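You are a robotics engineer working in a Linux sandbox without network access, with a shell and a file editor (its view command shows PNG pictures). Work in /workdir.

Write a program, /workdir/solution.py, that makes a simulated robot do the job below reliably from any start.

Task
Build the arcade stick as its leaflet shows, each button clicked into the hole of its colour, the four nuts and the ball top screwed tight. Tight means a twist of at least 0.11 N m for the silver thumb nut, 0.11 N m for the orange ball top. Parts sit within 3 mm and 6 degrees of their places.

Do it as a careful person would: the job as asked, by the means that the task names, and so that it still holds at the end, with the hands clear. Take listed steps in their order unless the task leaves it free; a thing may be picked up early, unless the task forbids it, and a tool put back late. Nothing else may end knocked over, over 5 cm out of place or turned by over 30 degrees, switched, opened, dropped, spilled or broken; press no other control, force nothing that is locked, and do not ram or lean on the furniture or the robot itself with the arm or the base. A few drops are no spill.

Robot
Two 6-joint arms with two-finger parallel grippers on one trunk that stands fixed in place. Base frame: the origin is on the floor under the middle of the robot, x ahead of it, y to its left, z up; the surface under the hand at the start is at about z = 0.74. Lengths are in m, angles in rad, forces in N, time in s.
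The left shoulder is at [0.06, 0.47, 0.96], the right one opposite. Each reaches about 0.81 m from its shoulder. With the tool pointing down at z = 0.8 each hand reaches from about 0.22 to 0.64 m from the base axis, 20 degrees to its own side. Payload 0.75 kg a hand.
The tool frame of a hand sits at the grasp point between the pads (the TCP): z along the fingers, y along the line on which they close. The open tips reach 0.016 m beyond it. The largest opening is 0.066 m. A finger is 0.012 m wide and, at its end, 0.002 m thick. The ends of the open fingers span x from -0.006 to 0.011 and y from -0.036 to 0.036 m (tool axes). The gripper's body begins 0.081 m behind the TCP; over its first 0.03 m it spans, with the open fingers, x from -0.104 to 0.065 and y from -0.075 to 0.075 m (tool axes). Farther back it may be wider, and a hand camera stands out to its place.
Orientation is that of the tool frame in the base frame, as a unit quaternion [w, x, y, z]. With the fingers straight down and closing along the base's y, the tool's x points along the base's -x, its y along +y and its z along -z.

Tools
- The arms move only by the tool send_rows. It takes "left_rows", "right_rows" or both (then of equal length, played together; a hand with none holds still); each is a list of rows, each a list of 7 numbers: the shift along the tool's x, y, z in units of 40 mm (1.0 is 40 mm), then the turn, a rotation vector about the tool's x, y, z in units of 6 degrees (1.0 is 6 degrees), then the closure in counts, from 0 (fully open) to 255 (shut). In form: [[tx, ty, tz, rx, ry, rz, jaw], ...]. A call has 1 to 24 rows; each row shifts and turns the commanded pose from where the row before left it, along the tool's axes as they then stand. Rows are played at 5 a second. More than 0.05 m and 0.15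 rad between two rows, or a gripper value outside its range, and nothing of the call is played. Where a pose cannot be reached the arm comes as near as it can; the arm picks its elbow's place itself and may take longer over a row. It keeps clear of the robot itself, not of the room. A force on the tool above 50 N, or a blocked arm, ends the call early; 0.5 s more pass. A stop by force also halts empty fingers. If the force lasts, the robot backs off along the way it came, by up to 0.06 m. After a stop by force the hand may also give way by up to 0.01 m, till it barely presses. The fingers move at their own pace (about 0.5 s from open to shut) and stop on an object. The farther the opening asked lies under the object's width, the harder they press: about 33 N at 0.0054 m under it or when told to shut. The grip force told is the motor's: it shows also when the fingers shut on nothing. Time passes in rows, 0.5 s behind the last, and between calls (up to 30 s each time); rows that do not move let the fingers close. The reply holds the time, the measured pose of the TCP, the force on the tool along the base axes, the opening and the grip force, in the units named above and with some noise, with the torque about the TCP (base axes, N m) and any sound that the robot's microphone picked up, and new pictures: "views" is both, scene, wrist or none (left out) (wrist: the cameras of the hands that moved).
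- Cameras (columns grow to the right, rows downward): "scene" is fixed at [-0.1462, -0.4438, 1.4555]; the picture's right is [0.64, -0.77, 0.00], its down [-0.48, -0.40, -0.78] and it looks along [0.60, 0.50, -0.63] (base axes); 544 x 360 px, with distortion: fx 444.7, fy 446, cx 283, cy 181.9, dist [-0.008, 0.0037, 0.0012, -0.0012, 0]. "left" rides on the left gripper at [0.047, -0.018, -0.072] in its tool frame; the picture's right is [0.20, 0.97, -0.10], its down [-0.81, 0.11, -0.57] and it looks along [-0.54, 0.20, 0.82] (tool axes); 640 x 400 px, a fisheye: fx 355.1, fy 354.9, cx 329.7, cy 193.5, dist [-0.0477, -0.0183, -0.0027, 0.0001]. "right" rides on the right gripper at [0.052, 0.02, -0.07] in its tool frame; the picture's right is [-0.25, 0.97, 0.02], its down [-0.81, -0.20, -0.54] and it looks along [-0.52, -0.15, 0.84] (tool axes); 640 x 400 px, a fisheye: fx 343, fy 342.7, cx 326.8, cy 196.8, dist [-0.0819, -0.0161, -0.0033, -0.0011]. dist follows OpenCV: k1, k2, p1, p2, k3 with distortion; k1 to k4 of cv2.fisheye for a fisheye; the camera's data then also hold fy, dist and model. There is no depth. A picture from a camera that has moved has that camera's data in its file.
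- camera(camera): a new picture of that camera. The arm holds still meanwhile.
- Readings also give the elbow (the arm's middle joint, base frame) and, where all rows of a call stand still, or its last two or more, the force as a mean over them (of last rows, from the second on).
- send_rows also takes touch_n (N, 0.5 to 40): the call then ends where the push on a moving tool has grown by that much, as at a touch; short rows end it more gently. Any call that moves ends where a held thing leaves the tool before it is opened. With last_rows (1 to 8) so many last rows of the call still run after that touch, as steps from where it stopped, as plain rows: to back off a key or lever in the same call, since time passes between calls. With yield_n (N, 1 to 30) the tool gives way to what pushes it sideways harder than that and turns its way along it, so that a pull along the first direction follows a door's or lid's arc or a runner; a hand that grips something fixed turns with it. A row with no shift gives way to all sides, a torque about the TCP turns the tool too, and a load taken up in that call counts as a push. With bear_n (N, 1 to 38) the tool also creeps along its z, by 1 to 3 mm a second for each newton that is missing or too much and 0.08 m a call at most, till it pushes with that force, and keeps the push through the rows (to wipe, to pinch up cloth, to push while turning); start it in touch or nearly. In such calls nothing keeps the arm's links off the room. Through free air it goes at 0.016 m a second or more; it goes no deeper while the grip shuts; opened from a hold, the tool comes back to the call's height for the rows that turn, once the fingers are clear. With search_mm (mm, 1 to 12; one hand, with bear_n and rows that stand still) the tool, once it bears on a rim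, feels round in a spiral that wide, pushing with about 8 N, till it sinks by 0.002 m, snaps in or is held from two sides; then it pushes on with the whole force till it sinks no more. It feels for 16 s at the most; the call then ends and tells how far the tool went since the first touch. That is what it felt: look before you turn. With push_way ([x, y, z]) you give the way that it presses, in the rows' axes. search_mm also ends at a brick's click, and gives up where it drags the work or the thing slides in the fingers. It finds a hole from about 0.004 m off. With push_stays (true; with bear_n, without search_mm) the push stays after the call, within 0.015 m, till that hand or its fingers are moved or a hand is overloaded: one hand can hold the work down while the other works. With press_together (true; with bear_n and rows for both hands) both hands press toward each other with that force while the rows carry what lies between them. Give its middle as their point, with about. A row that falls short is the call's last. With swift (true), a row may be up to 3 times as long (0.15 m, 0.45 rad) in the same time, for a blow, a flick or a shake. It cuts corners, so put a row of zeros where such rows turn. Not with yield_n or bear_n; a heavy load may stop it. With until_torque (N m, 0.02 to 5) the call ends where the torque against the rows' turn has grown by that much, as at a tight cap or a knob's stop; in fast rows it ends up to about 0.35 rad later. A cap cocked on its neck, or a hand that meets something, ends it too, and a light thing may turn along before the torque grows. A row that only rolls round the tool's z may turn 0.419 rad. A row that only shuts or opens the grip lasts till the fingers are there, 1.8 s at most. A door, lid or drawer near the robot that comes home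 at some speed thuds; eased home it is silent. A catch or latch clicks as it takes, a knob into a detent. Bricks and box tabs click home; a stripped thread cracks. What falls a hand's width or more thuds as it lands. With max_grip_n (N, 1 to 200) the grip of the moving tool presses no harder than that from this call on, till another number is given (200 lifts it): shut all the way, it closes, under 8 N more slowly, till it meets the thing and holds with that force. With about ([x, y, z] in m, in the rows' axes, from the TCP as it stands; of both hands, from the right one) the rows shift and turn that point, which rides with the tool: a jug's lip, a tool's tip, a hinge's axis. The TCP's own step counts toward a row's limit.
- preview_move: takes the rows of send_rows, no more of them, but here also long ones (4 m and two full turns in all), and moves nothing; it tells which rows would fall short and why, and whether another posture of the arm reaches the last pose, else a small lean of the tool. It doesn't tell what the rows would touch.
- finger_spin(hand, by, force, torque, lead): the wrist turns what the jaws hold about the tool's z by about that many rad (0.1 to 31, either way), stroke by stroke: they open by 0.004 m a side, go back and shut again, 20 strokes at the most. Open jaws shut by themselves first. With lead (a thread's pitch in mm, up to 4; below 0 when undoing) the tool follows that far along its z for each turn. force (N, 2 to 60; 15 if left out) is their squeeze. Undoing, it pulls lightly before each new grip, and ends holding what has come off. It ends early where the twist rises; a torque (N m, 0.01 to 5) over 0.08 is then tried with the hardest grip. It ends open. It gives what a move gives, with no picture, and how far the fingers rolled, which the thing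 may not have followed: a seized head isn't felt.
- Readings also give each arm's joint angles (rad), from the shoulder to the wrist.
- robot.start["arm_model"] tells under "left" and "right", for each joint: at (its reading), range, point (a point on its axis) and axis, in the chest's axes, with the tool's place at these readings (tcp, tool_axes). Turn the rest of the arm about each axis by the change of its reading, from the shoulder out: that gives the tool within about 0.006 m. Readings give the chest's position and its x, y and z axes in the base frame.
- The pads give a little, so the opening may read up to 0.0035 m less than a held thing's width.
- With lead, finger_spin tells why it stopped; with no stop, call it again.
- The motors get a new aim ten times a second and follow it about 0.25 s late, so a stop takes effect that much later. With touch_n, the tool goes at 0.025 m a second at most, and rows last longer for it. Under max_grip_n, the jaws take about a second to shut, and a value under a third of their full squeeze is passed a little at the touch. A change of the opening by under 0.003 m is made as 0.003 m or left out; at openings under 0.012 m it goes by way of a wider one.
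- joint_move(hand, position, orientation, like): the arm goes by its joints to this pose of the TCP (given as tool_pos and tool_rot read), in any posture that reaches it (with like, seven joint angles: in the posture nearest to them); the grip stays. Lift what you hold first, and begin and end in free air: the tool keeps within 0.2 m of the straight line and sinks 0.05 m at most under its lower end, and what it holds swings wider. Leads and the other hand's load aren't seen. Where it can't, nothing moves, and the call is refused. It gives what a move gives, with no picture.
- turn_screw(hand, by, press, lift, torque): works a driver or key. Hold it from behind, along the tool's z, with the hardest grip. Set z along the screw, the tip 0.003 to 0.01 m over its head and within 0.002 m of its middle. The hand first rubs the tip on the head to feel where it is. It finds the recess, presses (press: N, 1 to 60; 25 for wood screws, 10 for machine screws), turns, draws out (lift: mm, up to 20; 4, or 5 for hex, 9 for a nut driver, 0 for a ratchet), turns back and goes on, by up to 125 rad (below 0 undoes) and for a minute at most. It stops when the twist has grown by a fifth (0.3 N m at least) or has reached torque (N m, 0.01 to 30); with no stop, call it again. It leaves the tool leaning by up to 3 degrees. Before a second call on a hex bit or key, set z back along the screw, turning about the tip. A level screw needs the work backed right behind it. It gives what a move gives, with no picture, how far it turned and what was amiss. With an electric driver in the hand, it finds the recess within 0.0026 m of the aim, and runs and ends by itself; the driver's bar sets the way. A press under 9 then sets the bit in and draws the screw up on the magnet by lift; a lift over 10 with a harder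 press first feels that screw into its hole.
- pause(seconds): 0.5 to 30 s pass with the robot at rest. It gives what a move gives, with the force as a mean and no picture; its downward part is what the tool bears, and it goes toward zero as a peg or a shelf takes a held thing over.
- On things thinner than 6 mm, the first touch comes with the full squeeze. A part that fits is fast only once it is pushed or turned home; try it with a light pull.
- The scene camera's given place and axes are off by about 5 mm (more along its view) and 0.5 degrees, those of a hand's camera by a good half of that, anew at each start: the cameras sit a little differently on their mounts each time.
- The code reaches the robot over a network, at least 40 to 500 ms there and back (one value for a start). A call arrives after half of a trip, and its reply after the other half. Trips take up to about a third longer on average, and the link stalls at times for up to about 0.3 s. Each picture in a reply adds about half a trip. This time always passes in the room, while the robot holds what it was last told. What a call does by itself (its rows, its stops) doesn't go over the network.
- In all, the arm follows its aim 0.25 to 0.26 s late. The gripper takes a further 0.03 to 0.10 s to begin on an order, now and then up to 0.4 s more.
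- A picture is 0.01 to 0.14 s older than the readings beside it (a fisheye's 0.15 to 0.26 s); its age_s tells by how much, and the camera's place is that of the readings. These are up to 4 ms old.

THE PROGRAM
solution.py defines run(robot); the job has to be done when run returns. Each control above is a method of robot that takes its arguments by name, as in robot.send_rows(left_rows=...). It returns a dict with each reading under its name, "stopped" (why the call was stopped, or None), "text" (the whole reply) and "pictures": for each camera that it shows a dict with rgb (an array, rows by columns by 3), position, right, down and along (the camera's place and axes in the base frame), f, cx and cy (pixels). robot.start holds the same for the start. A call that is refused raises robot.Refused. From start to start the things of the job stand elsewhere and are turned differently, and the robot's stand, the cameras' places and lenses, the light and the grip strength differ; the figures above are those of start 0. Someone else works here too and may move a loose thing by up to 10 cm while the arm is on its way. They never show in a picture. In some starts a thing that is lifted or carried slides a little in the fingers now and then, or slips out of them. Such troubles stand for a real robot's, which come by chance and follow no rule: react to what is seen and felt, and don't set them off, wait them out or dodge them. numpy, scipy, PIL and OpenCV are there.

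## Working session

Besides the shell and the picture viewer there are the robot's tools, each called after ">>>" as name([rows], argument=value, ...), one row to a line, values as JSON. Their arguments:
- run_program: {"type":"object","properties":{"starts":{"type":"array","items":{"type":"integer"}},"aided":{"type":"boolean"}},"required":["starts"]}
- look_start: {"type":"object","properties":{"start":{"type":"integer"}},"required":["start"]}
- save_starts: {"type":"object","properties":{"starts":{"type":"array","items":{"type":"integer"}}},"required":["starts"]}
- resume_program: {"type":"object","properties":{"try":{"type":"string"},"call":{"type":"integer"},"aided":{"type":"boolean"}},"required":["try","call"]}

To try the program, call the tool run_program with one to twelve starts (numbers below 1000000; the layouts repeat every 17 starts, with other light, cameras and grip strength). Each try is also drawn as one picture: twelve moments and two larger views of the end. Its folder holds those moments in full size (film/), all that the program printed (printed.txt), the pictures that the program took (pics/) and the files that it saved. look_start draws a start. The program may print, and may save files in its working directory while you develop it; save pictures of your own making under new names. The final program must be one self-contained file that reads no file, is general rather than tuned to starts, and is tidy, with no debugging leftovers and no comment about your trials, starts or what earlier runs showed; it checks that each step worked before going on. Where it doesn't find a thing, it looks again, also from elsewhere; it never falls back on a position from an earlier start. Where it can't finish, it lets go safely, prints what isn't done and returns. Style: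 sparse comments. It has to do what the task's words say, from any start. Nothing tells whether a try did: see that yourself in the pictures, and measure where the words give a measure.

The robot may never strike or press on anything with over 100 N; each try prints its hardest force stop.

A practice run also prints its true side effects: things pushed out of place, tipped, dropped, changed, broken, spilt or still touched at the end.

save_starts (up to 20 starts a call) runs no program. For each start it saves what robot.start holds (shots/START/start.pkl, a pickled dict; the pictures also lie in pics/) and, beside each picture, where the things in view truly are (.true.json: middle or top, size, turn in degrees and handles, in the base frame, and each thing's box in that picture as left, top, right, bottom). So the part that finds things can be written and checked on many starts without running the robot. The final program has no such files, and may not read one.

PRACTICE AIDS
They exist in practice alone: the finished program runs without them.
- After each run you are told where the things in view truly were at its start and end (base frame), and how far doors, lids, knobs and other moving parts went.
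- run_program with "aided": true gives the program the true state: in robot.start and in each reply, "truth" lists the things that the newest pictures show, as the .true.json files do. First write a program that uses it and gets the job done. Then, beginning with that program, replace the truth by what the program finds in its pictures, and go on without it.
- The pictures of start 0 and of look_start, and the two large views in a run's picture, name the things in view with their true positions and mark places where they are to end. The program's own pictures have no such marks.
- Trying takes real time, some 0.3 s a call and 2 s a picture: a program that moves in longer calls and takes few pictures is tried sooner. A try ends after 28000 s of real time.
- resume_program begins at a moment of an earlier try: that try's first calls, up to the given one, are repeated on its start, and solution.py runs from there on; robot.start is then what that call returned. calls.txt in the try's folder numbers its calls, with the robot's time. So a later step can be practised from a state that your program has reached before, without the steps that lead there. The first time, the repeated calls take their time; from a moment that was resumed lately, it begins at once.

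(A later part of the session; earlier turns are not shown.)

```bash
cd /workdir && cat src/g_find.py
```

```text
MAT_COLOUR, UNSEEN_COLOUR = vec(100, 140, 114), vec(160, 135, 100)
BENCH_MIDDLE, BENCH_HALF = vec(0.46, 0.08, 0.748), (0.3, 0.72)
BENCH_DEPTH, BENCH_END, GROUND_PITCH = 450, 580, 3 * MM
RESTING_SLACK = vec(4 * MM, 4 * MM, 1.2 * MM, 0.03, 0.03, 0.3)


def grid(half_x, half_y, pitch):
    xs, ys = (np.arange(-round(half / pitch), round(half / pitch) + 1) * pitch for half in (half_x, half_y))
    return np.stack(np.meshgrid(xs, ys, [0.0]), -1)[:, :, 0]


def ramp(x, low, high):
    return np.clip((x - low) / (high - low), 0, 1)


def tones(rgb):
    """Redness, blueness and brightness on a log scale."""
    red, green, blue = np.moveaxis(np.log(rgb + 8), -1, 0)
    return red - green, blue - green, np.log((rgb.max(-1) + 8) / 148)


def likeness(kind, rgb):
    red, blue, light = tones(rgb)
    if kind == "mat":
        return ramp(red, -0.12, -0.22) * ramp(light, -1.1, -0.8)
    if kind in ("red", "board"):
        return ramp(red, 0.35, 0.6) * ramp(red + blue, -0.05, 0.25)
    if kind == "ball":
        return ramp(red, 0.3, 0.45) * ramp(blue, -0.35, -0.6) * ramp(red + blue, 0.7, 0.3)
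    if kind == "yellow":
        return ramp(abs(red - 0.15), 0.35, 0.25) * ramp(blue, -0.45, -0.85)
    if kind == "green":
        return ramp(red, -0.36, -0.55) * ramp(blue, -0.24, -0.42)
    if kind == "blue":
        return ramp(blue, 0.15, 0.35)
    if kind == "case":
        return ramp(light, -0.2, -0.45) * ramp(np.ptp(rgb, axis=-1), 30, 17)
    if kind == "panel":
        return ramp(rgb.min(-1), 110, 140) * ramp(np.hypot(red, blue), 0.3, 0.18)
    if kind in ("sleeve", "washer"):
        dark = ramp(light, -0.3, -1.0) if kind == "sleeve" else ramp(light, 0, -0.4)
        return dark * ramp(np.ptp(rgb, axis=-1), 30, 14)
    grey = ramp(np.hypot(red, blue), 0.3, 0.05)
    return grey if kind == "lever" else grey * ramp(light, -0.6, 0.3)


def match(view, kind, pattern, pitch, pose, span, yaws):
    """Slides and turns a flat pattern about a pose to where the picture agrees with it best."""
    half = np.array(pattern.shape[::-1]) // 2 * pitch
    plane = grid(half[0] + span, half[1] + span, pitch)
    best = (-np.inf, pose)
    for yaw in yaws:
        frame = pose.turned(turn(UP * yaw))
        rgb, free = view.sample(frame(plane))
        score = cv2.matchTemplate(np.float32((2 * likeness(kind, rgb) - 1) * free), np.float32(pattern), cv2.TM_CCORR)
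        row, column = np.unravel_index(score.argmax(), score.shape)
        if score.max() > best[0]:
            best = (score.max(), Pose(frame(plane[row, column] + vec(*half, 0)), frame.R))
    return best[1]


def pattern_of(kind, pitch):
    plane = grid(140, 95, pitch)[..., :2]
    x, y = abs(plane[..., 0]), plane[..., 1]
    if kind == "case":
        return np.where((x < 123) & (abs(y) < 78), 1.0, np.where((x > 129) | (abs(y) > 84), -1.5, 0.0))
    pattern = np.where((x < 125) & (y < 80) & (y > -50), 1.0, -1.0)
    for place, radius in [(SEAT, 28)] + [(place, 12 if colour == "white" else 18) for colour, place in HOLES]:
        pattern[norm(plane - place) < radius] = -1.5
    return pattern


def spot(view, thing, span, swing):
    """Fits the case or the panel in one picture, up to span and swing away from where it is believed to be."""
    size, pose = thing.shape.radius / np.hypot(125, 80), thing.pose + thing.shape.middle
    for pitch, step in ((6, 8 * DEG), (3, 2 * DEG)):
        yaws = np.arange(-round(swing / step), round(swing / step) + 1) * step
        pose = match(view, thing.kind, pattern_of(thing.kind, pitch), pitch * size, pose, span, yaws)
        span, swing = 12 * MM, 6 * DEG
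    poses = [pose - thing.shape.middle]
    if thing.kind == "case":
        poses.append(poses[0].turned(turn(UP * np.pi)))
    reaches = (16, 10, 6, 4, 3, 2) if thing.kind == "case" else (6, 6, 4, 3, 2)
    return max((Fit([view], thing.shape, pose, [0.02] * 3 + [0.08] * 3, reaches) for pose in poses), key=merit)


def merit(fit):
    return fit.support * min(fit.share / 0.6, 1)


def mosaic(views, plane):
    total, weights = 0, 1e-9
    for view in views:
        rgb, free = view.sample(plane)
        sight = view.pose.p - plane
        weight = free * sight[..., 2] ** 6 / norm(sight) ** 8
        total, weights = total + rgb * weight[..., None], weights + weight
    return (total + 1e-9 * UNSEEN_COLOUR) / weights[..., None]


def layers(views, plane):
    return {height: mosaic(views, plane + UP * height * MM) for height in (1, 12, 33)}


def blobs(picture, radius, span):
    """High where a patch of about this radius stands out and does not run on as a line beyond span."""
    patch, beyond = (cv2.GaussianBlur(np.float32(picture), (0, 0), width * radius) for width in (0.55, 1.6))
    for shift in ring(span, 0, count=32)[:16, :2].round().astype(int):
        beyond = np.maximum(beyond, 0.85 * np.minimum(np.roll(patch, shift, (0, 1)), np.roll(patch, -shift, (0, 1))))
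    return patch - beyond


def outside(points, solid):
    """How far points lie outside a convex solid, seen from above."""
    corners = cv2.convexHull(np.float32(solid[:, :2]))[:, 0]
    normals = unit((np.roll(corners, -1, 0) - corners) @ np.array([[0, -1], [1, 0]]))
    return (points[..., :2] @ normals.T - (corners * normals).sum(1)).max(-1)


def resting_poses(kind, shape, place, cocked=False):
    """The ways in which a part can rest about a place: standing, on its side, on its head, or cocked in a hole."""
    yaws = {"board": range(0, 180, 10), "lever": range(0, 90, 10)}.get(kind, (0,))
    groups = [[turn(UP * yaw * DEG) for yaw in yaws]]
    for tilt in TOPPLED_TILTS.get(kind, ()) + (25, 45, 65) * cocked:
        yaws = range(0, 1 if tilt == 180 else 180 if kind == "sleeve" else 360, 20)
        groups.append([turn(UP * yaw * DEG) @ turn(EY * tilt * DEG) for yaw in yaws])
    points = np.vstack(shape.solids)
    return [[Pose(place - R @ shape.middle * FLAT - UP * ((points @ R[2]).min() + 5 * MM * (0.2 < R[2, 2] < 0.99)), R)
             for R in turns] for turns in groups]


def best_views(views, point, radius, count):
    rim = (ring(radius, 0, count=12) + point)[None]
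    scores = [view.sample(rim)[1].mean() ** 3 / norm(view.pose.p - point) for view in views]
    return [views[i] for rank, i in enumerate(np.argsort(scores)[::-1][:count]) if scores[i] > 0.1 * rank * max(scores)]


class World:
    """What the pictures have shown: the things, their common size and where the mat is bare."""

    def __init__(self):
        self.scale, self.shapes, self.things = 1.0, {}, []
        self.resize(0.965)
        self.case = Thing("case", flat_pose(BENCH_MIDDLE + 0.04 * EX, -np.pi / 2), self.shapes)
        self.panel = Thing("panel", flat_pose(BENCH_MIDDLE + vec(0.02, 0.2, 0.014)), self.shapes)
        self.ground = grid(*BENCH_HALF, GROUND_PITCH) + BENCH_MIDDLE * vec(1, 1, 0)
        self.bare = self.seen = self.level = self.backdrop = None
        self.misses, self.first_views, self.first_places = [], [], []

    @property
    def size(self):
        return self.scale * MM

    @property
    def face(self):
        """What shows of the work from above."""
        return self.case if self.panel.seat is None else self.panel

    @property
    def deck(self):
        return self.face.pose.p[2] + (FLOOR if self.face is self.case else PLATE) * self.size

    def resize(self, factor):
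        self.scale *= factor
        self.shapes.update(part_shapes(self.scale))

    def of_kind(self, kind):
        return [thing for thing in self.things if thing.kind == kind]

    def missing(self, kind):
        return PARTS[kind] - len(self.of_kind(kind))

    def clear_view(self, view, thing=None):
        """The view without what other things hide."""
        point = None if thing is None else thing.middle
        others = [other for other in self.things if other is not thing]
        if point is not None:
            line = point + unit(view.pose.p - point) * np.arange(0.01, 0.2, 0.005)[:, None]
            others = [other for other in others if other.seat is None and any(
                ((outside(line, solid) < thing.shape.radius) & (line[:, 2] < solid[:, 2].max() + 0.01)).any()
                and outside(point, solid) > 0 for solid in other.solids)]
        return view.without([solid for other in others for solid in other.solids])

    def note_ground(self, view):
        plane = self.ground + UP * (self.level + 3 * MM)
        rgb, free = self.clear_view(view).sample(plane)
        weight = free / norm(view.pose.p - plane) ** 2
        self.bare += weight * likeness("mat", rgb)
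        self.seen += weight

    def open_ground(self, besides):
        """How far each place on the mat lies from its edge, from fixtures and from things."""
        free = np.uint8(self.bare > 0.78 * self.seen)
        for thing in self.things:
            near = norm((self.ground - thing.middle)[..., :2]) < thing.shape.radius + 0.03
            if thing is not besides:
                free[near] &= outside(self.ground[near], np.vstack(thing.solids)) > 0
        return cv2.distanceTransform(free, cv2.DIST_L2, 5) * GROUND_PITCH

    def bare_spots(self, thing, arms):
        """Poses in which to put a thing down within the reach of both these arms."""
        groups = resting_poses(thing.kind, thing.shape, UP * self.level)
        poses = groups[0][::3] + [pose for group in groups[1:] for pose in group[::2] if thing.toppled]
        far = sum((np.maximum(norm((self.ground - arm.shoulder)[..., :2]) - 0.5, 0) / 0.1) ** 2 for arm in arms)
        far += norm(self.ground - thing.middle * FLAT)
        ground, spots = self.open_ground(thing), []
        for pose in poses:
            footprint = outside(grid(0.05, 0.05, GROUND_PITCH), pose(np.vstack(thing.shape.solids))) < 0
            spare = cv2.erode(ground, np.uint8(footprint))
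            cost = np.where(spare > 5 * MM, far + 4 * np.exp(-spare / 0.008), np.inf)
            for _ in range(max(12 // len(poses), 6)):
                if np.isfinite(cost.min()):
                    place = self.ground[np.unravel_index(cost.argmin(), cost.shape)]
                    cost[norm(self.ground - place) < 0.04] = np.inf
                    spots.append(pose + place)
        return spots

    def find_big(self, views, thing, span):
        swing = 48 * DEG if thing is self.case else np.pi
        fit = max((spot(view, thing, span, swing) for view in views), key=merit)
        if merit(fit) > 0.5:
            thing.pose = flat_pose(fit.pose.p, fit.pose.yaw)
        return merit(fit) > 0.5

    def calibrate(self, views, rough=False):
        sightings = []
        for view, thing in itertools.product(views, (self.case, self.panel)):
            fit = (spot(view, thing, 0.04, 8 * DEG) if rough
                   else Fit([view], thing.shape, thing.pose, [5 * MM] * 3 + [0.02] * 3, (10, 6, 3, 2)))
            if fit.support > 0.6 and fit.share > 0.25:
                sightings.append((thing, fit.marks[0]))
        self.resize(adjust(sightings))
        self.level = self.case.pose.p[2] - FEET * self.size
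        for view in views:
            view.arm.settle(view)

    def take_stock(self, views):
        if not (self.find_big(views, self.case, 0.22) and self.find_big(views, self.panel, 0.25)):
            return False
        self.things = [self.case, self.panel]
        for rough in (True, False, False):
            self.calibrate(views, rough)
        self.find_backdrop(views)
        self.find_loose(views)
        self.first_views, self.first_places = views, [(thing.kind, thing.middle) for thing in self.things]
        # The washer lies across two blocks, which fingers that close from the sides would catch with it.
        self.misses = [Pose(thing.pose.p, self.backdrop.R @ turn(UP * yaw)) for thing in self.of_kind("washer")
                       for yaw in (-0.5, 0.5)]
        return True

    def find_loose(self, views, lost=None, fallen=()):
        """Adds the missing parts that rest on the bench; fallen holds graded poses elsewhere for the lost kind."""
        plane = grid(*BENCH_HALF, 2 * MM) + vec(*BENCH_MIDDLE[:2], self.level)
        for _ in range(2):
            clear, kinds = [self.clear_view(view) for view in views], list(filter(self.missing, PARTS))
            pictures = layers(clear, plane) if kinds else None
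            for kind in kinds:
                found = self.search(clear, pictures, plane, kind) + list(fallen) * (kind == lost)
                for grade, pose in sorted(found, key=first, reverse=True):
                    thing = Thing(kind, pose, self.shapes)
                    if grade > 0.45 and self.missing(kind) and self.vacant(thing.foot, kind):
                        self.things.append(thing)
                        thing.merit = grade  # DEV
                    elif grade > 0.45: log('   rej', kind, round(grade, 2), (pose.p / MM).round())  # DEV
        self.bare, self.seen = np.zeros((2,) + self.ground.shape[:2])
        for view in views:
            self.note_ground(view)

    def review(self, views, kind, seats):
        """Finds everything loose anew; a part of the given kind may also have fallen onto the work or into a seat."""
        face, hidden = self.face, self.hidden_by()
        uncovered = [view.without(hidden, 0) for view in views]
        for thing in dict.fromkeys((face, self.panel)):
            rough = max((spot(view, thing, 0.12, 32 * DEG) for view in uncovered), key=merit)
            if merit(rough) < 0.4 and thing is not face:
                rough = max((spot(view, thing, 0.3, np.pi) for view in uncovered), key=merit)
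            fit = max((Fit(best_views(uncovered, pose.p, 0.09, 5), thing.shape, pose, [4 * MM] * 3 + [0.02] * 3)
                       for pose in (thing.pose, rough.pose)), key=lambda fit: fit.support)
            log('review', thing.kind, merit(rough), fit.support, (fit.pose.p - thing.pose.p) / MM)  # DEV
            if fit.support > 0.45:
                thing.pose = fit.pose
        self.put_work(flat_pose(face.pose.p, face.pose.yaw))
        self.things = [thing for thing in self.things if thing.kind not in PARTS or thing.seat is not None]
        self.find_loose(views, kind, self.search_work(views, kind, seats) if kind in PARTS else ())

    def search_work(self, views, kind, seats):
        """Graded poses of a part that has fallen onto the work or into one of these seats."""
        if kind == "sleeve" and seats and self.sleeved(views):
            return [(2, self.case.pose @ seats[0])]
        views, shape = [view.without(self.hidden_by(), 2, self.deck - MM) for view in views], self.shapes[kind]
        plane = self.face.pose(grid(122, 77, 2) * self.size) * FLAT + UP * self.deck
        found = self.search(views, layers(views, plane), plane, kind)
        for seat in seats * (kind != "sleeve"):
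            pose = self.case.pose @ seat
            place = pose.p * FLAT + UP * self.deck
            rgb = mosaic(views, place + ring(4 * MM, 0)[None])
            if kind not in BUTTONS or np.mean(likeness(kind, rgb) * (rgb.max(-1) > 95)) > 0.5:
                fit = Fit(best_views(views, place, 0.02, 4), shape, pose, [0.5 * MM, 0.5 * MM, 4 * MM] + [0.01] * 3)
                found.append((1.2 * fit.support * (norm(fit.pose.p - pose.p - 2 * MM * UP) < 5.5 * MM), fit.pose))
                if kind in BUTTONS:
                    found.append(self.fit_resting(views, kind, place, True))
        log('   fallen?', kind, [(round(g, 2), (p.p / MM).round().tolist(), round(p.tilt / DEG)) for g, p in found if g > 0.3])  # DEV
        return found

    def sleeved(self, views):
        """Whether the lever's bright shaft shows dark right down to the panel."""
        shaft = self.panel.pose(box(SEAT[:1], SEAT[1:], range(2, 12)) * self.size)
        log('   sleeved', likeness("sleeve", mosaic(views, shaft[None])).mean(), mosaic(views, shaft[None]).mean((0, 1)))  # DEV
        return likeness("sleeve", mosaic(views, shaft[None])).mean() > 0.6

    def search(self, views, pictures, plane, kind):
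        """Graded poses of parts of a kind that rest on the plane."""
        shape, pitch = self.shapes[kind], norm(plane[0, 1] - plane[0, 0])
        score = np.max([blobs(likeness(kind, pictures[height]), shape.radius / pitch, shape.span / pitch)
                        for height in ((33,) if kind == "lever" else (1, 12))], axis=0) * np.where(self.on_bench(plane), 1, 0.2)
        peaks = (score == ndimage.maximum_filter(score, int(shape.radius / pitch) * 2 + 1)) & (score > 0.03)
        places = [place for place in plane[peaks][np.argsort(-score[peaks])] if self.vacant(place, kind)]
        found = []
        for place in places[:self.missing(kind) + 16]:
            if sum(grade > 0.8 for grade, _ in found) < self.missing(kind):
                grade, pose = self.fit_resting(views, kind, place)
                found.append((grade - 0.5 * self.lookalike(kind, pose) if grade > 0.45 else 0, pose))
        return found

    def lookalike(self, kind, pose):
        """How well something that lay there from the start, and was not such a part, passes for one."""
        shape = self.shapes[kind]
        views = best_views(self.first_views, pose(shape.middle), min(shape.radius, 0.02), 4)
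        if not views or any(other == kind and norm(place - pose(shape.middle)) < 0.025 for other, place in self.first_places):
            return 0
        fit = Fit(views, shape, pose, RESTING_SLACK, (6, 4, 2))
        return merit(fit) * self.resemblance(views, kind, fit.pose)

    def find_backdrop(self, views):
        """The leaflet stands behind the middle of the mat's far edge."""
        plane = self.ground + UP * self.level
        mat = ndimage.binary_opening(likeness("mat", mosaic(views, plane)) > 0.7, iterations=5)
        mat &= (abs(self.case.pose.inv(plane)[..., :2]) < (0.42, 0.26)).all(-1)
        angle = cv2.minAreaRect(np.float32(plane[mat][:, :2] / MM))[2] * DEG
        away = turn(UP * wrap(angle, np.pi / 2))
        depth, across, _ = (plane[mat] @ away).T
        self.backdrop = Pose(away @ vec(depth.max() + 25 * MM, (across.min() + across.max()) / 2, self.level), away)

    def on_bench(self, points):
        depth, across, _ = np.moveaxis(-self.backdrop.inv(points) / self.size, -1, 0)
        return (depth > 0) & (depth < BENCH_DEPTH) & (abs(across) < BENCH_END) & (points[..., 0] > PEDESTAL_EDGE[0] - 0.02)

    def floor_under(self, thing):
        floors = vec(self.level - MAT * self.size, self.level, self.deck)
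        return floors[floors < thing.foot[2] + 4 * MM].max(initial=floors[0])

    def vacant(self, place, kind):
        room = min(0.6 * self.shapes[kind].radius, 8 * MM)
        solids = [solid for thing in self.things[1:] if thing.seat is None for solid in thing.solids]
        solids.append(self.case.pose(box((-125, 125), (-80, 80), (FLOOR,)) * self.size))
        return all(outside(place, solid) > room or solid[:, 2].max() < place[2] + 2 * MM for solid in solids)

    def fit_resting(self, views, kind, place, cocked=False):
        shape = self.shapes[kind]
        views = best_views(views, place + UP * 12 * MM, min(shape.radius, 0.02), 4)
        pitch = max(shape.radius / 10, 1.8 * MM)
        levels = (-MAT, 0, MAT) if kind in ("board", "washer") else (-MAT, -MAT / 2, 0)
        shifts = np.vstack([grid(6 * pitch, 6 * pitch, pitch).reshape(-1, 3) + UP * z * self.size for z in levels])
        found = [(0, None)]
        slack = RESTING_SLACK * (vec(1, 1, 3, 6, 6, 1) if cocked else 1)
        for poses in resting_poses(kind, shape, place, cocked) if views else ():
            for pose in scan(views, shape, poses, shifts, 0.8 * pitch)[:2]:
                fit = Fit(views, shape, pose, slack, (6, 4, 2))
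                found.append((merit(fit) * self.resemblance(views, kind, fit.pose), fit.pose))
            if max(map(first, found)) > 0.8:
                break
        return max(found, key=first)

    def refind(self, view, thing):
        """Takes a loose thing's exact place from a close picture; another height or posture has to fit clearly better."""
        view, shape = self.clear_view(view, thing), thing.shape
        pitch = np.clip(shape.radius / 10, 1.2 * MM, 2 * MM)

        def fitted(pose, sinking):
            rocking = 0.1 if pose.tilt > 0.5 else 0.005
            return Fit([view], shape, pose, [3 * MM, 3 * MM, sinking, rocking, rocking, 0.1], (8, 5, 3, 2))

        fit = fitted(scan([view], shape, [thing.pose], grid(8 * MM, 8 * MM, pitch).reshape(-1, 3), 0.8 * pitch)[0], 0.5 * MM)
        rivals = [fitted(fit.pose, 3 * MM)]
        if thing.kind in TOPPLED_TILTS and (thing.toppled or merit(fit) < 0.65):
            place = thing.middle * FLAT + UP * max(self.floor_under(thing), self.level)
            grade, pose = self.fit_resting([view], thing.kind, place)
            rivals += [fitted(pose, 0.5 * MM)] if grade > 0.6 else []
        if max(map(merit, rivals)) > merit(fit) + 0.05: log('   rivals', merit(fit), [(round(merit(r), 2), round(float(r.pose(shape.middle)[2] - thing.middle[2]) / MM, 1)) for r in rivals])  # DEV
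        fit = max([fit] + [rival for rival in rivals if merit(rival) > merit(fit) + 0.1], key=merit)
        note('refind', view, thing, fit, merit(fit))  # DEV
        if merit(fit) < 0.4:
            raise Astray(f"the {thing.name} is not where it was")
        before, thing.pose = thing.pose, fit.pose
        if before.axis @ fit.pose.axis < 0.93:
            raise Trouble(f"the {thing.name} lies another way than it seemed")

    def hidden_by(self, thing=None):
        """What stands out from the work's face, of the seated parts other than this thing."""
        return [np.maximum(solid, (-1, -1, self.deck)) for other in self.things for solid in other.solids
                if other.seat is not None and other not in (thing, self.face) and solid[:, 2].max() > self.deck]

    def follow_work(self, view, load=None):
        """Takes the case's exact place from a picture; a larger shift is believed only where it fits clearly better."""
        face, slack = self.face, vec(2 * MM, 2 * MM, 0.7 * MM, 0.002, 0.002, 0.015)
        height = UP * (self.level + (FEET if face is self.case else FEET + RIM) * self.size)
        view = view.without(self.hidden_by(), 0).without(load.solids if load else [], 3)

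        def fitted(pose, slack, reaches):
            return Fit([view], face.shape, flat_pose(pose.p * FLAT + height, pose.yaw), slack, reaches)

        fit, wider = fitted(face.pose, slack / (5, 5, 1, 1, 1, 3), (4, 3, 2)), fitted(face.pose, slack, (12, 7, 4, 2))
        if max(fit.support, wider.support) < 0.7:
            wider = max(wider, fitted(spot(view, face, 0.025, 8 * DEG).pose, slack, (12, 7, 4, 2)), key=merit)
        fit = wider if wider.support > fit.support + 0.03 else fit
        note('work', view, face, fit)  # DEV
        if fit.support < 0.45:
            raise Astray("the case is not where it was")
        self.put_work(fit.pose)

    def seated(self, view, thing):
        """Whether a picture shows a part down on its seat."""
        if thing is not self.panel:
            self.follow_work(view, thing)
        if thing.kind == "sleeve":
            return self.sleeved([view])
        view = view.without(self.hidden_by(thing))
        if thing.kind == "washer":
            pose = scan([view], thing.shape, [thing.pose], np.arange(12)[:, None] * MM * UP, MM)[0]
            fit = max((Fit([view], thing.shape, start, [0.2 * MM, 0.2 * MM, 3 * MM] + [0.005] * 3, (5, 3, 2))
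                       for start in (thing.pose, pose)), key=merit)
        else:
            fit = Fit([view], thing.shape, thing.pose, [4 * MM] * 3 + [0.04] * 3, (12, 7, 4, 2))
        note('inspect', view, thing, fit)  # DEV
        if (fit.pose.p - thing.pose.p)[2] > 3 * MM or fit.pose.tilt * thing.shape.radius > 3.5 * MM or fit.support < 0.33:
            return False
        if thing is self.panel:
            self.put_work(flat_pose(fit.pose.p, fit.pose.yaw))
        return True

    def put_work(self, face_pose):
        self.case.pose = face_pose if self.face is self.case else face_pose @ self.panel.seat.inv
        for thing in self.things:
            if thing.seat is not None:
                thing.pose = self.case.pose @ thing.seat

    def resemblance(self, views, kind, pose):
        """About 1 where the kind's colour fills the outline and does not go on beyond it."""
        shape = self.shapes[kind]
        solid = shape.solids[0]
        inner = pose(solid.mean(0) + (solid - solid.mean(0)) * vec(0.5, 0.7)[:, None, None])
        around = (ring(shape.span, 0) + pose(shape.middle))[None]
        filled = np.concatenate([[0]] + [likeness(kind, rgb)[free] for rgb, free in (v.sample(inner) for v in views)])
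        beyond = np.percentile(likeness(kind, mosaic(views, around)), 85) if kind in ("nut", "white", "sleeve") else 0.3
        return (ramp(filled.mean(), 0, 0.4 if kind in TINTS else 0.15) * (1.2 - 0.4 * ramp(beyond, 0.15, 0.45))
                * (1 if self.on_bench(pose.p) else 0.55))


def balance(arm, views):
    """Scales a camera's colours so that the mat has its usual green."""
    plane = grid(0.15, 0.3, 5 * MM) + BENCH_MIDDLE
    pixels = np.vstack([rgb[free] for rgb, free in (view.sample(plane) for view in views)])
    red, blue, light = tones(pixels)
    factor = MAT_COLOUR / np.median(pixels[(red + blue < -0.25) & (red < -0.08) & (light > -0.9)], axis=0)
    arm.gain = arm.gain * factor
    for view in views:
        view.rgb *= np.float32(factor)
```

```bash
cd /workdir && cat src/h_arm.py src/i_plan.py
```

```text
WIDEST, PICTURE_AGE = 0.066, 0.35
SAG = vec(0, -18, -8, 0, 0, 0) * 1e-3
FRICTION = vec(5.5, 13, 8, 2.5, 3, 6) * 1e-3
STIFFNESS = vec(43, 265, 227, 10.4, 60, 10.4)


class Trouble(Exception):
    """A step did not work out and has to be looked at again."""


class Astray(Trouble):
    """Things may not be where they were believed to be."""


# A picture that shows too little can also make a fit break down.
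SETBACKS = (Trouble, ValueError, IndexError, cv2.error)


class Arm(Linkage):
    """Moves one arm by true poses, aiming beyond them by what its soft joints are learnt to lag."""

    def __init__(self, robot, side):
        super().__init__(robot.start, side)
        self.robot, self.jaw, self.drags = robot, WIDEST, []
        self.load = self.hold = self.grasp = self.origin = self.last_view = self.fitted = None
        self.read(robot.start)
        self.lag = np.c_[SAG, FRICTION]
        self.lag_doubt = np.tile(np.diag([4e-3, 1e-3]) ** 2, (6, 1, 1))
        self.aim, self.in_step = self.q + SAG, False

    def read(self, reply):
        self.q, self.opening = self.inverse(self.told_tool(reply)), reply[self.side + "_width"]

    @property
    def tool(self):
        return self.forward(self.q + self.offsets)

    @property
    def holding(self):
        return self.load is not None and self.opening > 3 * MM

    def call(self, control, **arguments):
        try:
            reply = getattr(self.robot, control)(**arguments)
        except self.robot.Refused as refusal:
            self.lose_step()
            raise Trouble(f"the {self.side} arm refused: {refusal}") from None
        self.read(reply)
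        if self.fitted is not None:
            self.fitted.clicked |= any(sound in reply["text"].partition("heard")[2] for sound in ("snap", "click"))
        return reply

    def send(self, rows, **options):
        closure = int(np.clip(round(255 * (1 - self.jaw / WIDEST)), 0, 255))
        return self.call("send_rows", **{self.side + "_rows": [[*map(float, row), closure] for row in rows]}, **options)

    def lose_step(self):
        self.aim, self.in_step = self.q + self.lag[:, 0], False
        self.lag_doubt[:, 0, 0] += 0.01 ** 2

    def jump(self, goal):
        """Goes there by the joints, after which the robot's own aim is known again."""
        aim = self.inverse(goal) - self.offsets + SAG
        pose = self.forward(aim)
        self.call("joint_move", hand=self.side, position=pose.p.tolist(),
                  orientation=np.roll(Rotation.from_matrix(pose.R).as_quat(), 1).tolist(),
                  like=np.insert(aim * self.signs, 2, 0).tolist())
        self.aim, self.in_step, self.lag[:, 0] = aim, True, SAG

    def course(self, start, goal, pace):
        """Joint angles that take the tool along a straight line while the wrist's joints turn evenly."""
        ends = [self.inverse(pose) for pose in (start, goal)]
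        count = int(max(norm(goal.p - start.p), 0.3 * abs(ends[1] - ends[0]).max()) / pace) + 1
        course = np.linspace(*ends, count + 1)[1:]
        for q, point in zip(course, np.linspace(start.p, goal.p, count + 1)[1:-1]):
            for free in (3, 3, 2, 2):
                tool, frames = self.frames(q)
                levers = np.cross(frames[:free, 1], tool.p - frames[:free, 0])
                q[:free] += np.linalg.lstsq(levers.T, point - tool.p, rcond=0.02)[0]
                q[2] = max(q[2], STRAIGHTEST)
        return course - self.offsets

    def rows_to(self, aim, swift):
        aim = np.clip(aim, JOINT_LOW - JOINT_SPARE, JOINT_HIGH + JOINT_SPARE)
        step = self.forward(self.aim).inv @ self.forward(aim)
        count = int(max(norm(step.p) / 0.048, norm(turn_of(step.R)) / (0.43 if swift else 0.145))) + 1
        poses = [self.forward(q) for q in np.linspace(self.aim, aim, count + 1)]
        self.aim = aim
        steps = [a.inv @ b for a, b in zip(poses, poses[1:])]
        return [np.r_[step.p / 0.04, turn_of(step.R) / (6 * DEG)] for step in steps]

    def give(self, q, force):
        """How far the joints yield when the fingertips push with this force."""
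        tool, frames = self.frames(q + self.offsets)
        return (np.cross(tool(FINGERTIP) - frames[:, 0], force) * frames[:, 1]).sum(1) / STIFFNESS

    def play(self, aims, jaw=None, **options):
        """Sends joint aims as rows, after setting the jaw if one is given."""
        rows = [row for aim in aims for row in self.rows_to(aim, "swift" in options)]
        if jaw is not None:
            self.jaw, rows = jaw, [np.zeros(6)] + rows
        for start in range(0, len(rows), 24):
            reply = self.send(rows[start:start + 24], **options)
            if reply["stopped"] or "short" in reply["text"]:
                self.lose_step()
                bumped = reply["stopped"] and "left the tool" not in reply["stopped"]
                raise (Astray if bumped else Trouble)(f"the {self.side} arm: {reply['stopped'] or 'out of reach'}")
            if self.load is not None and not self.holding:
                raise Trouble(f"the {self.load.name} slipped out of the fingers")
        return reply

    def rub(self, goal, width):
        """While the arm bears down, the wrist alone sweeps the fingertips over a small square about the goal."""
        tool, frames = self.frames(self.q + self.offsets)
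        levers = np.cross(frames[3:5, 1], tool(FINGERTIP) - frames[3:5, 0])[:, :2]
        middle = self.aim.copy()
        middle[3:5] = self.q[3:5] + self.lag[3:5, 0] + np.linalg.solve(levers.T, (goal(FINGERTIP) - tool(FINGERTIP))[:2])
        slow = np.r_[-1, np.linspace(-1, 1, 20), -0.3, 0]
        fast = np.r_[0, np.resize([1, 1, -1, -1], 20), 0, 0]
        sweep = np.c_[slow, fast] * (width / norm(levers) + self.lag[3:5, 1])
        return self.play([middle + np.r_[0, 0, 0, turns, 0] for turns in sweep])

    def move(self, *goals, pace=0.04, free=True, push=0.0, **options):
        course = [q for a, b in zip((self.tool,) + goals, goals) for q in self.course(a, b, pace)]
        before, turning, way, aims = self.q, self.q, np.zeros(6), []
        for q in course:
            moved = abs(q - turning) > 6e-4
            way, turning = np.where(moved, np.sign(q - turning), way), np.where(moved, q, turning)
            aims.append(q + self.lag[:, 0] + way * self.lag[:, 1])
        aims.insert(-1, aims[-1] - 0.5 * way * self.lag[:, 1])
        aims += [aims[-1] + self.give(course[-1], -UP * force) for force in np.linspace(0, push, int(push / 4 + 1.9))[1:]]
        reply = self.play(aims, **options)
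        if free:
            self.learn_lag(course[-1] - self.q, way, abs(course[-1] - before)[:5].max())
        return reply

    def reach(self, goal, tolerance, tries=4):
        """Comes down on the goal until it is met or something is in the way; from one side the friction repeats itself."""
        lag = self.lag.copy()
        for attempt in range(tries):
            if norm((self.tool(FINGERTIP) - goal(FINGERTIP)) / (tolerance, tolerance, 1.5 * MM)) < 1:
                break
            self.move(goal + 3 * MM * UP, goal, pace=0.01)
            if (self.tool.p - goal.p)[2] > (4 if attempt else 9) * MM:
                self.lag = lag
                break

    def learn_lag(self, shortfall, way, travel):
        self.lag_doubt[:, 0, 0] += (8e-4 + 0.02 * min(travel, 0.3)) ** 2
        self.lag_doubt[:, 1, 1] += 1.5e-4 ** 2
        effect = np.c_[np.ones(6), way]
        spread = np.einsum("jab,jb->ja", self.lag_doubt, effect)
        gain = spread / ((spread * effect).sum(1) + (2e-3 + 0.02 * min(travel, 0.1)) ** 2)[:, None] * abs(way)[:, None]
        self.lag += gain * np.clip(shortfall, -0.015, 0.015)[:, None]
        self.lag[:, 1] = np.clip(self.lag[:, 1], 0.4 * FRICTION, 2 * FRICTION)
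        self.lag_doubt -= gain[:, :, None] * spread[:, None, :]

    def grip(self, opening, **options):
        self.jaw = opening
        return self.send([np.zeros(6)], **options)

    def gaze(self, R, point, distance, aside=0.0):
        """The tool's pose, turned by R, that shows the point in the free band above the fingertips."""
        return Pose(point - R @ self.mount(distance * unit(vec(aside, -0.41, 1))), R)

    def look(self):
        time.sleep(PICTURE_AGE)
        view = self.view(self.robot.camera(camera=self.side)["pictures"][self.side], self.opening)
        view.mask_fingers()
        self.q, self.last_view = view.joints, view
        return view

    def outlook(self):
        """A view in the tool's frame, to tell what the fingers and the load would hide."""
        view = copy.copy(self.last_view)
        view.tool, view.pose, view.opening = Pose(), self.mount, max(self.jaw, self.opening)
        view.mask_fingers()
        return view.without([self.hold(solid) for solid in self.load.shape.solids] if self.load else [], 3)


def hand_pose(point, yaw, lean=0.0):
    """Fingers down, the camera looking along yaw, the tips leaning that way by lean."""
    return Pose(point, turn(UP * yaw) @ turn(EY * (np.pi - lean)))


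LEANS = np.array([0, 8, 16, 24, 32, 40, 46, 52, 58, 64, -12, -24, -36, -46, -56]) * DEG
SYMMETRY = {"board": 2, "lever": 4, "panel": 1}
RELAY_COST, STROKE_STEP = 2.5, 6 * DEG
CASE_PIECES = ([box((a[0], 0.97 * b[0]), (a[1], 0.97 * b[1]), (RIM,)) for a, b in sides((-125, 125), (-80, 80), 0)]
               + [ring(3, STUD_TOP, stud, 6) for stud in STUDS] + [box((-125, 125), (-80, 80), (FLOOR,))])


class Grip:
    """A way to hold a part: where the pads meet it (mm), how wide it is there and how the hand stands to it."""

    def __init__(self, size, point, width, yaw, lean, pad, spare=7, cost=0.0, final=True):
        self.point, self.width, self.lean, self.cost, self.final = vec(*point) * size, width * size, lean, cost, final
        self.opening = min(self.width + 2 * spare * MM, WIDEST)
        self.pad = vec(pad[0], 0, pad[1]) * MM
        self.tool = hand_pose(self.point, yaw, lean) @ Pose(-self.pad)


def hole_grips(size):
    """Grips on the panel with each finger in a hole; the nearer to its middle, the better."""
    holes = [vec(*place, PLATE / 2) for _, place in HOLES[:6]]
    return [Grip(size, (a + b) / 2, norm(a - b) - 28.5, heading(a - b) + np.pi / 2, lean, (3, 10), cost=norm(a + b) / 30)
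            for a, b in itertools.permutations(holes, 2) for lean in LEANS if norm(a - b) < 78 and norm(a + b) < 50]


def grips_of(kind, size, toppled=False):
    if kind == "panel":
        return hole_grips(size)
    if kind == "board":
        return ([Grip(size, (0, 0, 8 + 2.5 * abs(np.sin(lean))), 30, yaw, lean, (3, 13.5)) for yaw in (0, np.pi) for lean in LEANS]
                + [Grip(size, (0, y, 8), 44, np.pi / 2, lean, (3, 13.5), 5, 0.7, False)
                   for y in (-11.5, 11.5) for lean in LEANS])
    if kind == "lever":
        return ([Grip(size, (0, 0, 23), 52, 0, lean, (3, 12)) for lean in LEANS]
                + [Grip(size, (0, 0, 62), 9, yaw * DEG, lean, (2, 8), 10, 2) for yaw in range(0, 90, 15) for lean in LEANS])
    height, width, pad = {"nut": (10, 19, (3, 11.5)), "ball": (17, 34.2, (2, 9)), "sleeve": (24, 13, (3, 12.5)),
                          "washer": (1, 36, (3, 13)), "white": (21.2, 27, (3, 12))}.get(kind, (21.2, 33, (3, 12)))
    grips = [Grip(size, (0, 0, height), width, 0, lean, pad) for lean in LEANS]
    if kind in SCREWED:
        grips[0] = Grip(size, (0, 0, height), width, 0, 0, (0, pad[1]))
    if toppled:
        grips += [Grip(size, (0, 0, height), width, 0, lean * DEG, pad, final=False) for lean in (-88, -70, 76, 88)]
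    if toppled and kind != "sleeve":
        height, width = (8.5, width) if kind == "nut" else (10, width - 5.2)
        grips += [Grip(size, (0, 0, height), width, 0, lean * DEG, pad, final=False) for lean in range(108, 253, 9)]
    return grips


@functools.lru_cache(64)
def hand_points(opening):
    """Points on the hand in the tool frame, each with the radius that it stands for."""
    solids = finger_solids(opening)
    shares = vec(0, 0.1, 0.2, 0.35, 0.5, 0.75, 1)[:, None, None]
    tips = np.vstack([np.vstack(solid[:4] + shares * (solid[4:] - solid[:4])) for solid in solids[:2]])
    rail, camera = box((-13, 13), np.linspace(-64, 64, 7), (-86,)), box((34, 52), (-16, 0, 16), (-81,))
    wrist = box((-24, 22), (-18, 18), (-115, -140, -165, -190, -210))
    body = np.vstack([rail, camera, wrist, box((-50, -72, -94), (-11, 11), (-114,))]) * MM
    fingers = np.vstack([tips, *solids[2:]])
    return np.vstack([fingers, body]), np.r_[np.zeros(len(fingers)), np.full(len(body), 18 * MM)]


class Room:
    """The things as upright prisms, for keeping the hand and its load clear of them."""

    def __init__(self, world, handled=None):
        self.world, prisms = world, []
        for thing in world.things:
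            solids = [] if thing is handled else thing.solids
            if thing is world.case:
                solids = [thing.pose(solid * world.size) for solid in CASE_PIECES]
            normals = turn(UP * thing.squared.yaw)[:2] @ ring(1, 0, count=12).T
            prisms += [(normals, (solid[:, :2] @ normals).max(0), solid[:, 2].max()) for solid in solids]
        self.normals, self.offsets, self.tops = (np.array(column) for column in zip(*prisms))

    def gaps(self, points, radii):
        near = ((points[0, :2] @ self.normals - self.offsets).max(1) < 0.25) & (self.tops > points[:, 2].min() - 0.03)
        beside = (self.normals[near].transpose(2, 0, 1) @ points[:, :2].T - self.offsets[near].T[..., None]).max(0)
        gaps = np.maximum(beside - radii, points[:, 2] - radii - self.tops[near, None]).min(0, initial=1)
        (behind, _, high), (ahead, _, over) = self.world.backdrop.inv(points).T, (points - PEDESTAL_EDGE).T
        leaflet, pedestal, bench = 0.2 * high - behind + 0.01, np.maximum(ahead - 0.2 * over, over), high + (radii == 0)
        return np.minimum(gaps, np.min([leaflet, pedestal, bench], axis=0) - radii)

    def crowding(self, tool, opening, above=-1.0):
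        """A cost for how close things come to those parts of the hand that are so far above the fingertips."""
        points, radii = hand_points(opening)
        points = tool(points)
        gap = self.gaps(points, radii)[points[:, 2] > tool(FINGERTIP)[2] + above].min()
        missed = sum((miss.R[:, 1] @ tool.R[:, 1]) ** 4 for miss in self.world.misses if norm(miss.p - tool.p) < 0.015)
        return np.inf if gap < 0 else 4 * np.exp(-gap / (3 * MM)) + 2 * missed

    def clear(self, arm, poses, margin):
        points, radii = hand_points(arm.jaw if arm.load is None else arm.opening)
        if arm.load is not None:
            corners = np.vstack(arm.load.shape.solids)
            spans = [np.linspace(low, high, 2 + int((high - low) / 0.02)) for low, high in zip(corners.min(0), corners.max(0))]
            load = arm.hold(box(*spans))
            points, radii = np.vstack([points, load]), np.r_[radii, np.zeros(len(load))]
        return all(self.gaps(pose(points), radii).min() > margin for pose in poses)


def strain(arm, tools):
    """How awkward poses are for an arm; infinite where they are out of reach."""
    spare = LONGEST - np.maximum(arm.stretch(tools), arm.stretch(tools + 0.04 * UP))
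    margins = arm.margins(tools)
    cost = ((np.pi - tools.tilt) ** 2 * 3 + np.exp(-spare.clip(0) / 0.012) + 0.1 * (np.pi - margins[..., 5])
            + np.exp(-margins.clip(0) / vec(0.03, 0.03, 0.03, 0.25, 0.25, 0.25)).sum(-1))
    return np.where((spare > 3 * MM) & (margins.min(-1) > 0), cost, np.inf)


def ways(room, arms, kind, pose, grips):
    """For each arm and grip that can hold the part at this pose: the cost, and the pose turned to suit."""
    lying, middle = np.sin(pose.tilt) > 0.5, room.world.shapes[kind].middle
    count = SYMMETRY.get(kind, 2 if lying else 24)
    turns = pose.R @ np.array([turn(EY * flip) @ turn(UP * 2 * np.pi * k / count) for k in range(count)
                               for flip in ((0, np.pi) if lying and kind == "sleeve" else (0,))])
    places, found = pose(middle) - turns @ middle, {}
    for arm, grip in itertools.product(arms, grips):
        costs = strain(arm, Pose(places + turns @ grip.tool.p, turns @ grip.tool.R)) + grip.cost
        best = (np.inf, None)
        for k in np.argsort(costs):
            if costs[k] + 0.1 < best[0]:
                turned = Pose(places[k], turns[k])
                best = min(best, (costs[k] + room.crowding(turned @ grip.tool, grip.opening), turned), key=first)
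        if best[1] is not None:
            found[arm, grip] = best
    return found


class Leg:
    """One arm takes a part from a start to an end with one grip; onward is the cost of the legs that follow."""

    def __init__(self, starts, ends, onward=0.0):
        self.cost, self.final = np.inf, not onward
        for key, (cost, start) in starts.items():
            if key in ends and cost + ends[key][0] + onward < self.cost:
                (self.arm, self.grip), self.start, self.end = key, start, ends[key][1]
                self.cost = cost + ends[key][0] + onward


def plan_leg(world, arms, thing, goal):
    """The first leg of the cheapest way to the goal, which may lead over bare spots of the mat."""
    room, kind, detour = Room(world, thing), thing.kind, RELAY_COST * (2 if thing.kind == "ball" else 1)
    grips = grips_of(kind, world.size, thing.toppled)
    starts = ways(room, arms, kind, thing.squared, grips)
    ends = ways(room, arms, kind, goal, [grip for grip in grips if grip.final])
    best = Leg(starts, ends)
    if thing is world.panel or not starts or not ends:
        return best
    giver, taker = (min(found, key=lambda key: found[key][0]) for found in (starts, ends))
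    if best.cost <= starts[giver][0] + ends[taker][0] + detour:
        return best
    stops = [ways(room, arms, kind, spot, grips) for spot in world.bare_spots(thing, [giver[0], taker[0]])]
    onward = np.array([detour + Leg(stop, ends).cost for stop in stops])
    between = np.array([[detour + Leg(stop, other).cost for other in stops] for stop in stops])
    for _ in range(min(len(stops), 2)):
        onward = np.minimum(onward, (between + onward).min(1))
    return min([best] + [Leg(starts, stop, rest) for stop, rest in zip(stops, onward)], key=lambda leg: leg.cost)


def plan_strokes(world, arms, thing):
    """The arm and grip that turn a part farthest at a stroke, the part's heading at its start, and its sweep."""
    room, place, options = Room(world, thing), world.case.pose(thing.seat.p), []
    yaws = -STROKE_STEP * np.arange(round(2 * np.pi / STROKE_STEP))
    turns = np.array([turn(UP * yaw) for yaw in yaws])
    for arm, grip in itertools.product(arms, grips_of(thing.kind, world.size)):
        tools = Pose(place + turns @ grip.tool.p, turns @ grip.tool.R)
        joints = arm.inverse(tools)
        good = np.isfinite(strain(arm, tools)) & (arm.stretch(tools) < LONGEST - 8 * MM)
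        good[good] = [room.crowding(Pose(p, R), grip.opening, 0.01) < 1 for p, R in zip(tools.p[good], tools.R[good])]
        linked = good & np.roll(good, -1) & (abs(np.roll(joints, -1, 0) - joints).max(1) < 3 * STROKE_STEP)
        for run, in ndimage.find_objects(ndimage.label(np.tile(linked, 2))[0]):
            sweep = (run.stop - run.start) * STROKE_STEP
            options.append((1 / sweep + 0.6 * grip.lean ** 2, (arm, grip, -run.start * STROKE_STEP, sweep)))
    if not options:
        raise Trouble(f"no hand can turn the {thing.kind}")
    return min(options, key=first)[1]


def plan_press(world, arms, thing, handy):
    """The arm and pose that bear on a button most nearly upright; the wrist is stiff only in the arm's own plane."""
    room, top, options = Room(world, thing), thing.pose(2 * thing.shape.middle), []
    for arm, lean in itertools.product(arms, LEANS[LEANS >= 0]):
        pose = hand_pose(top, heading(top - arm.shoulder), lean) @ Pose(-FINGERTIP - EX * 5 * MM * np.sign(lean))
        options.append((strain(arm, pose) + room.crowding(pose, 0) + 0.7 * (arm is not handy), (arm, pose)))
    return min(options, key=first)[1]
```

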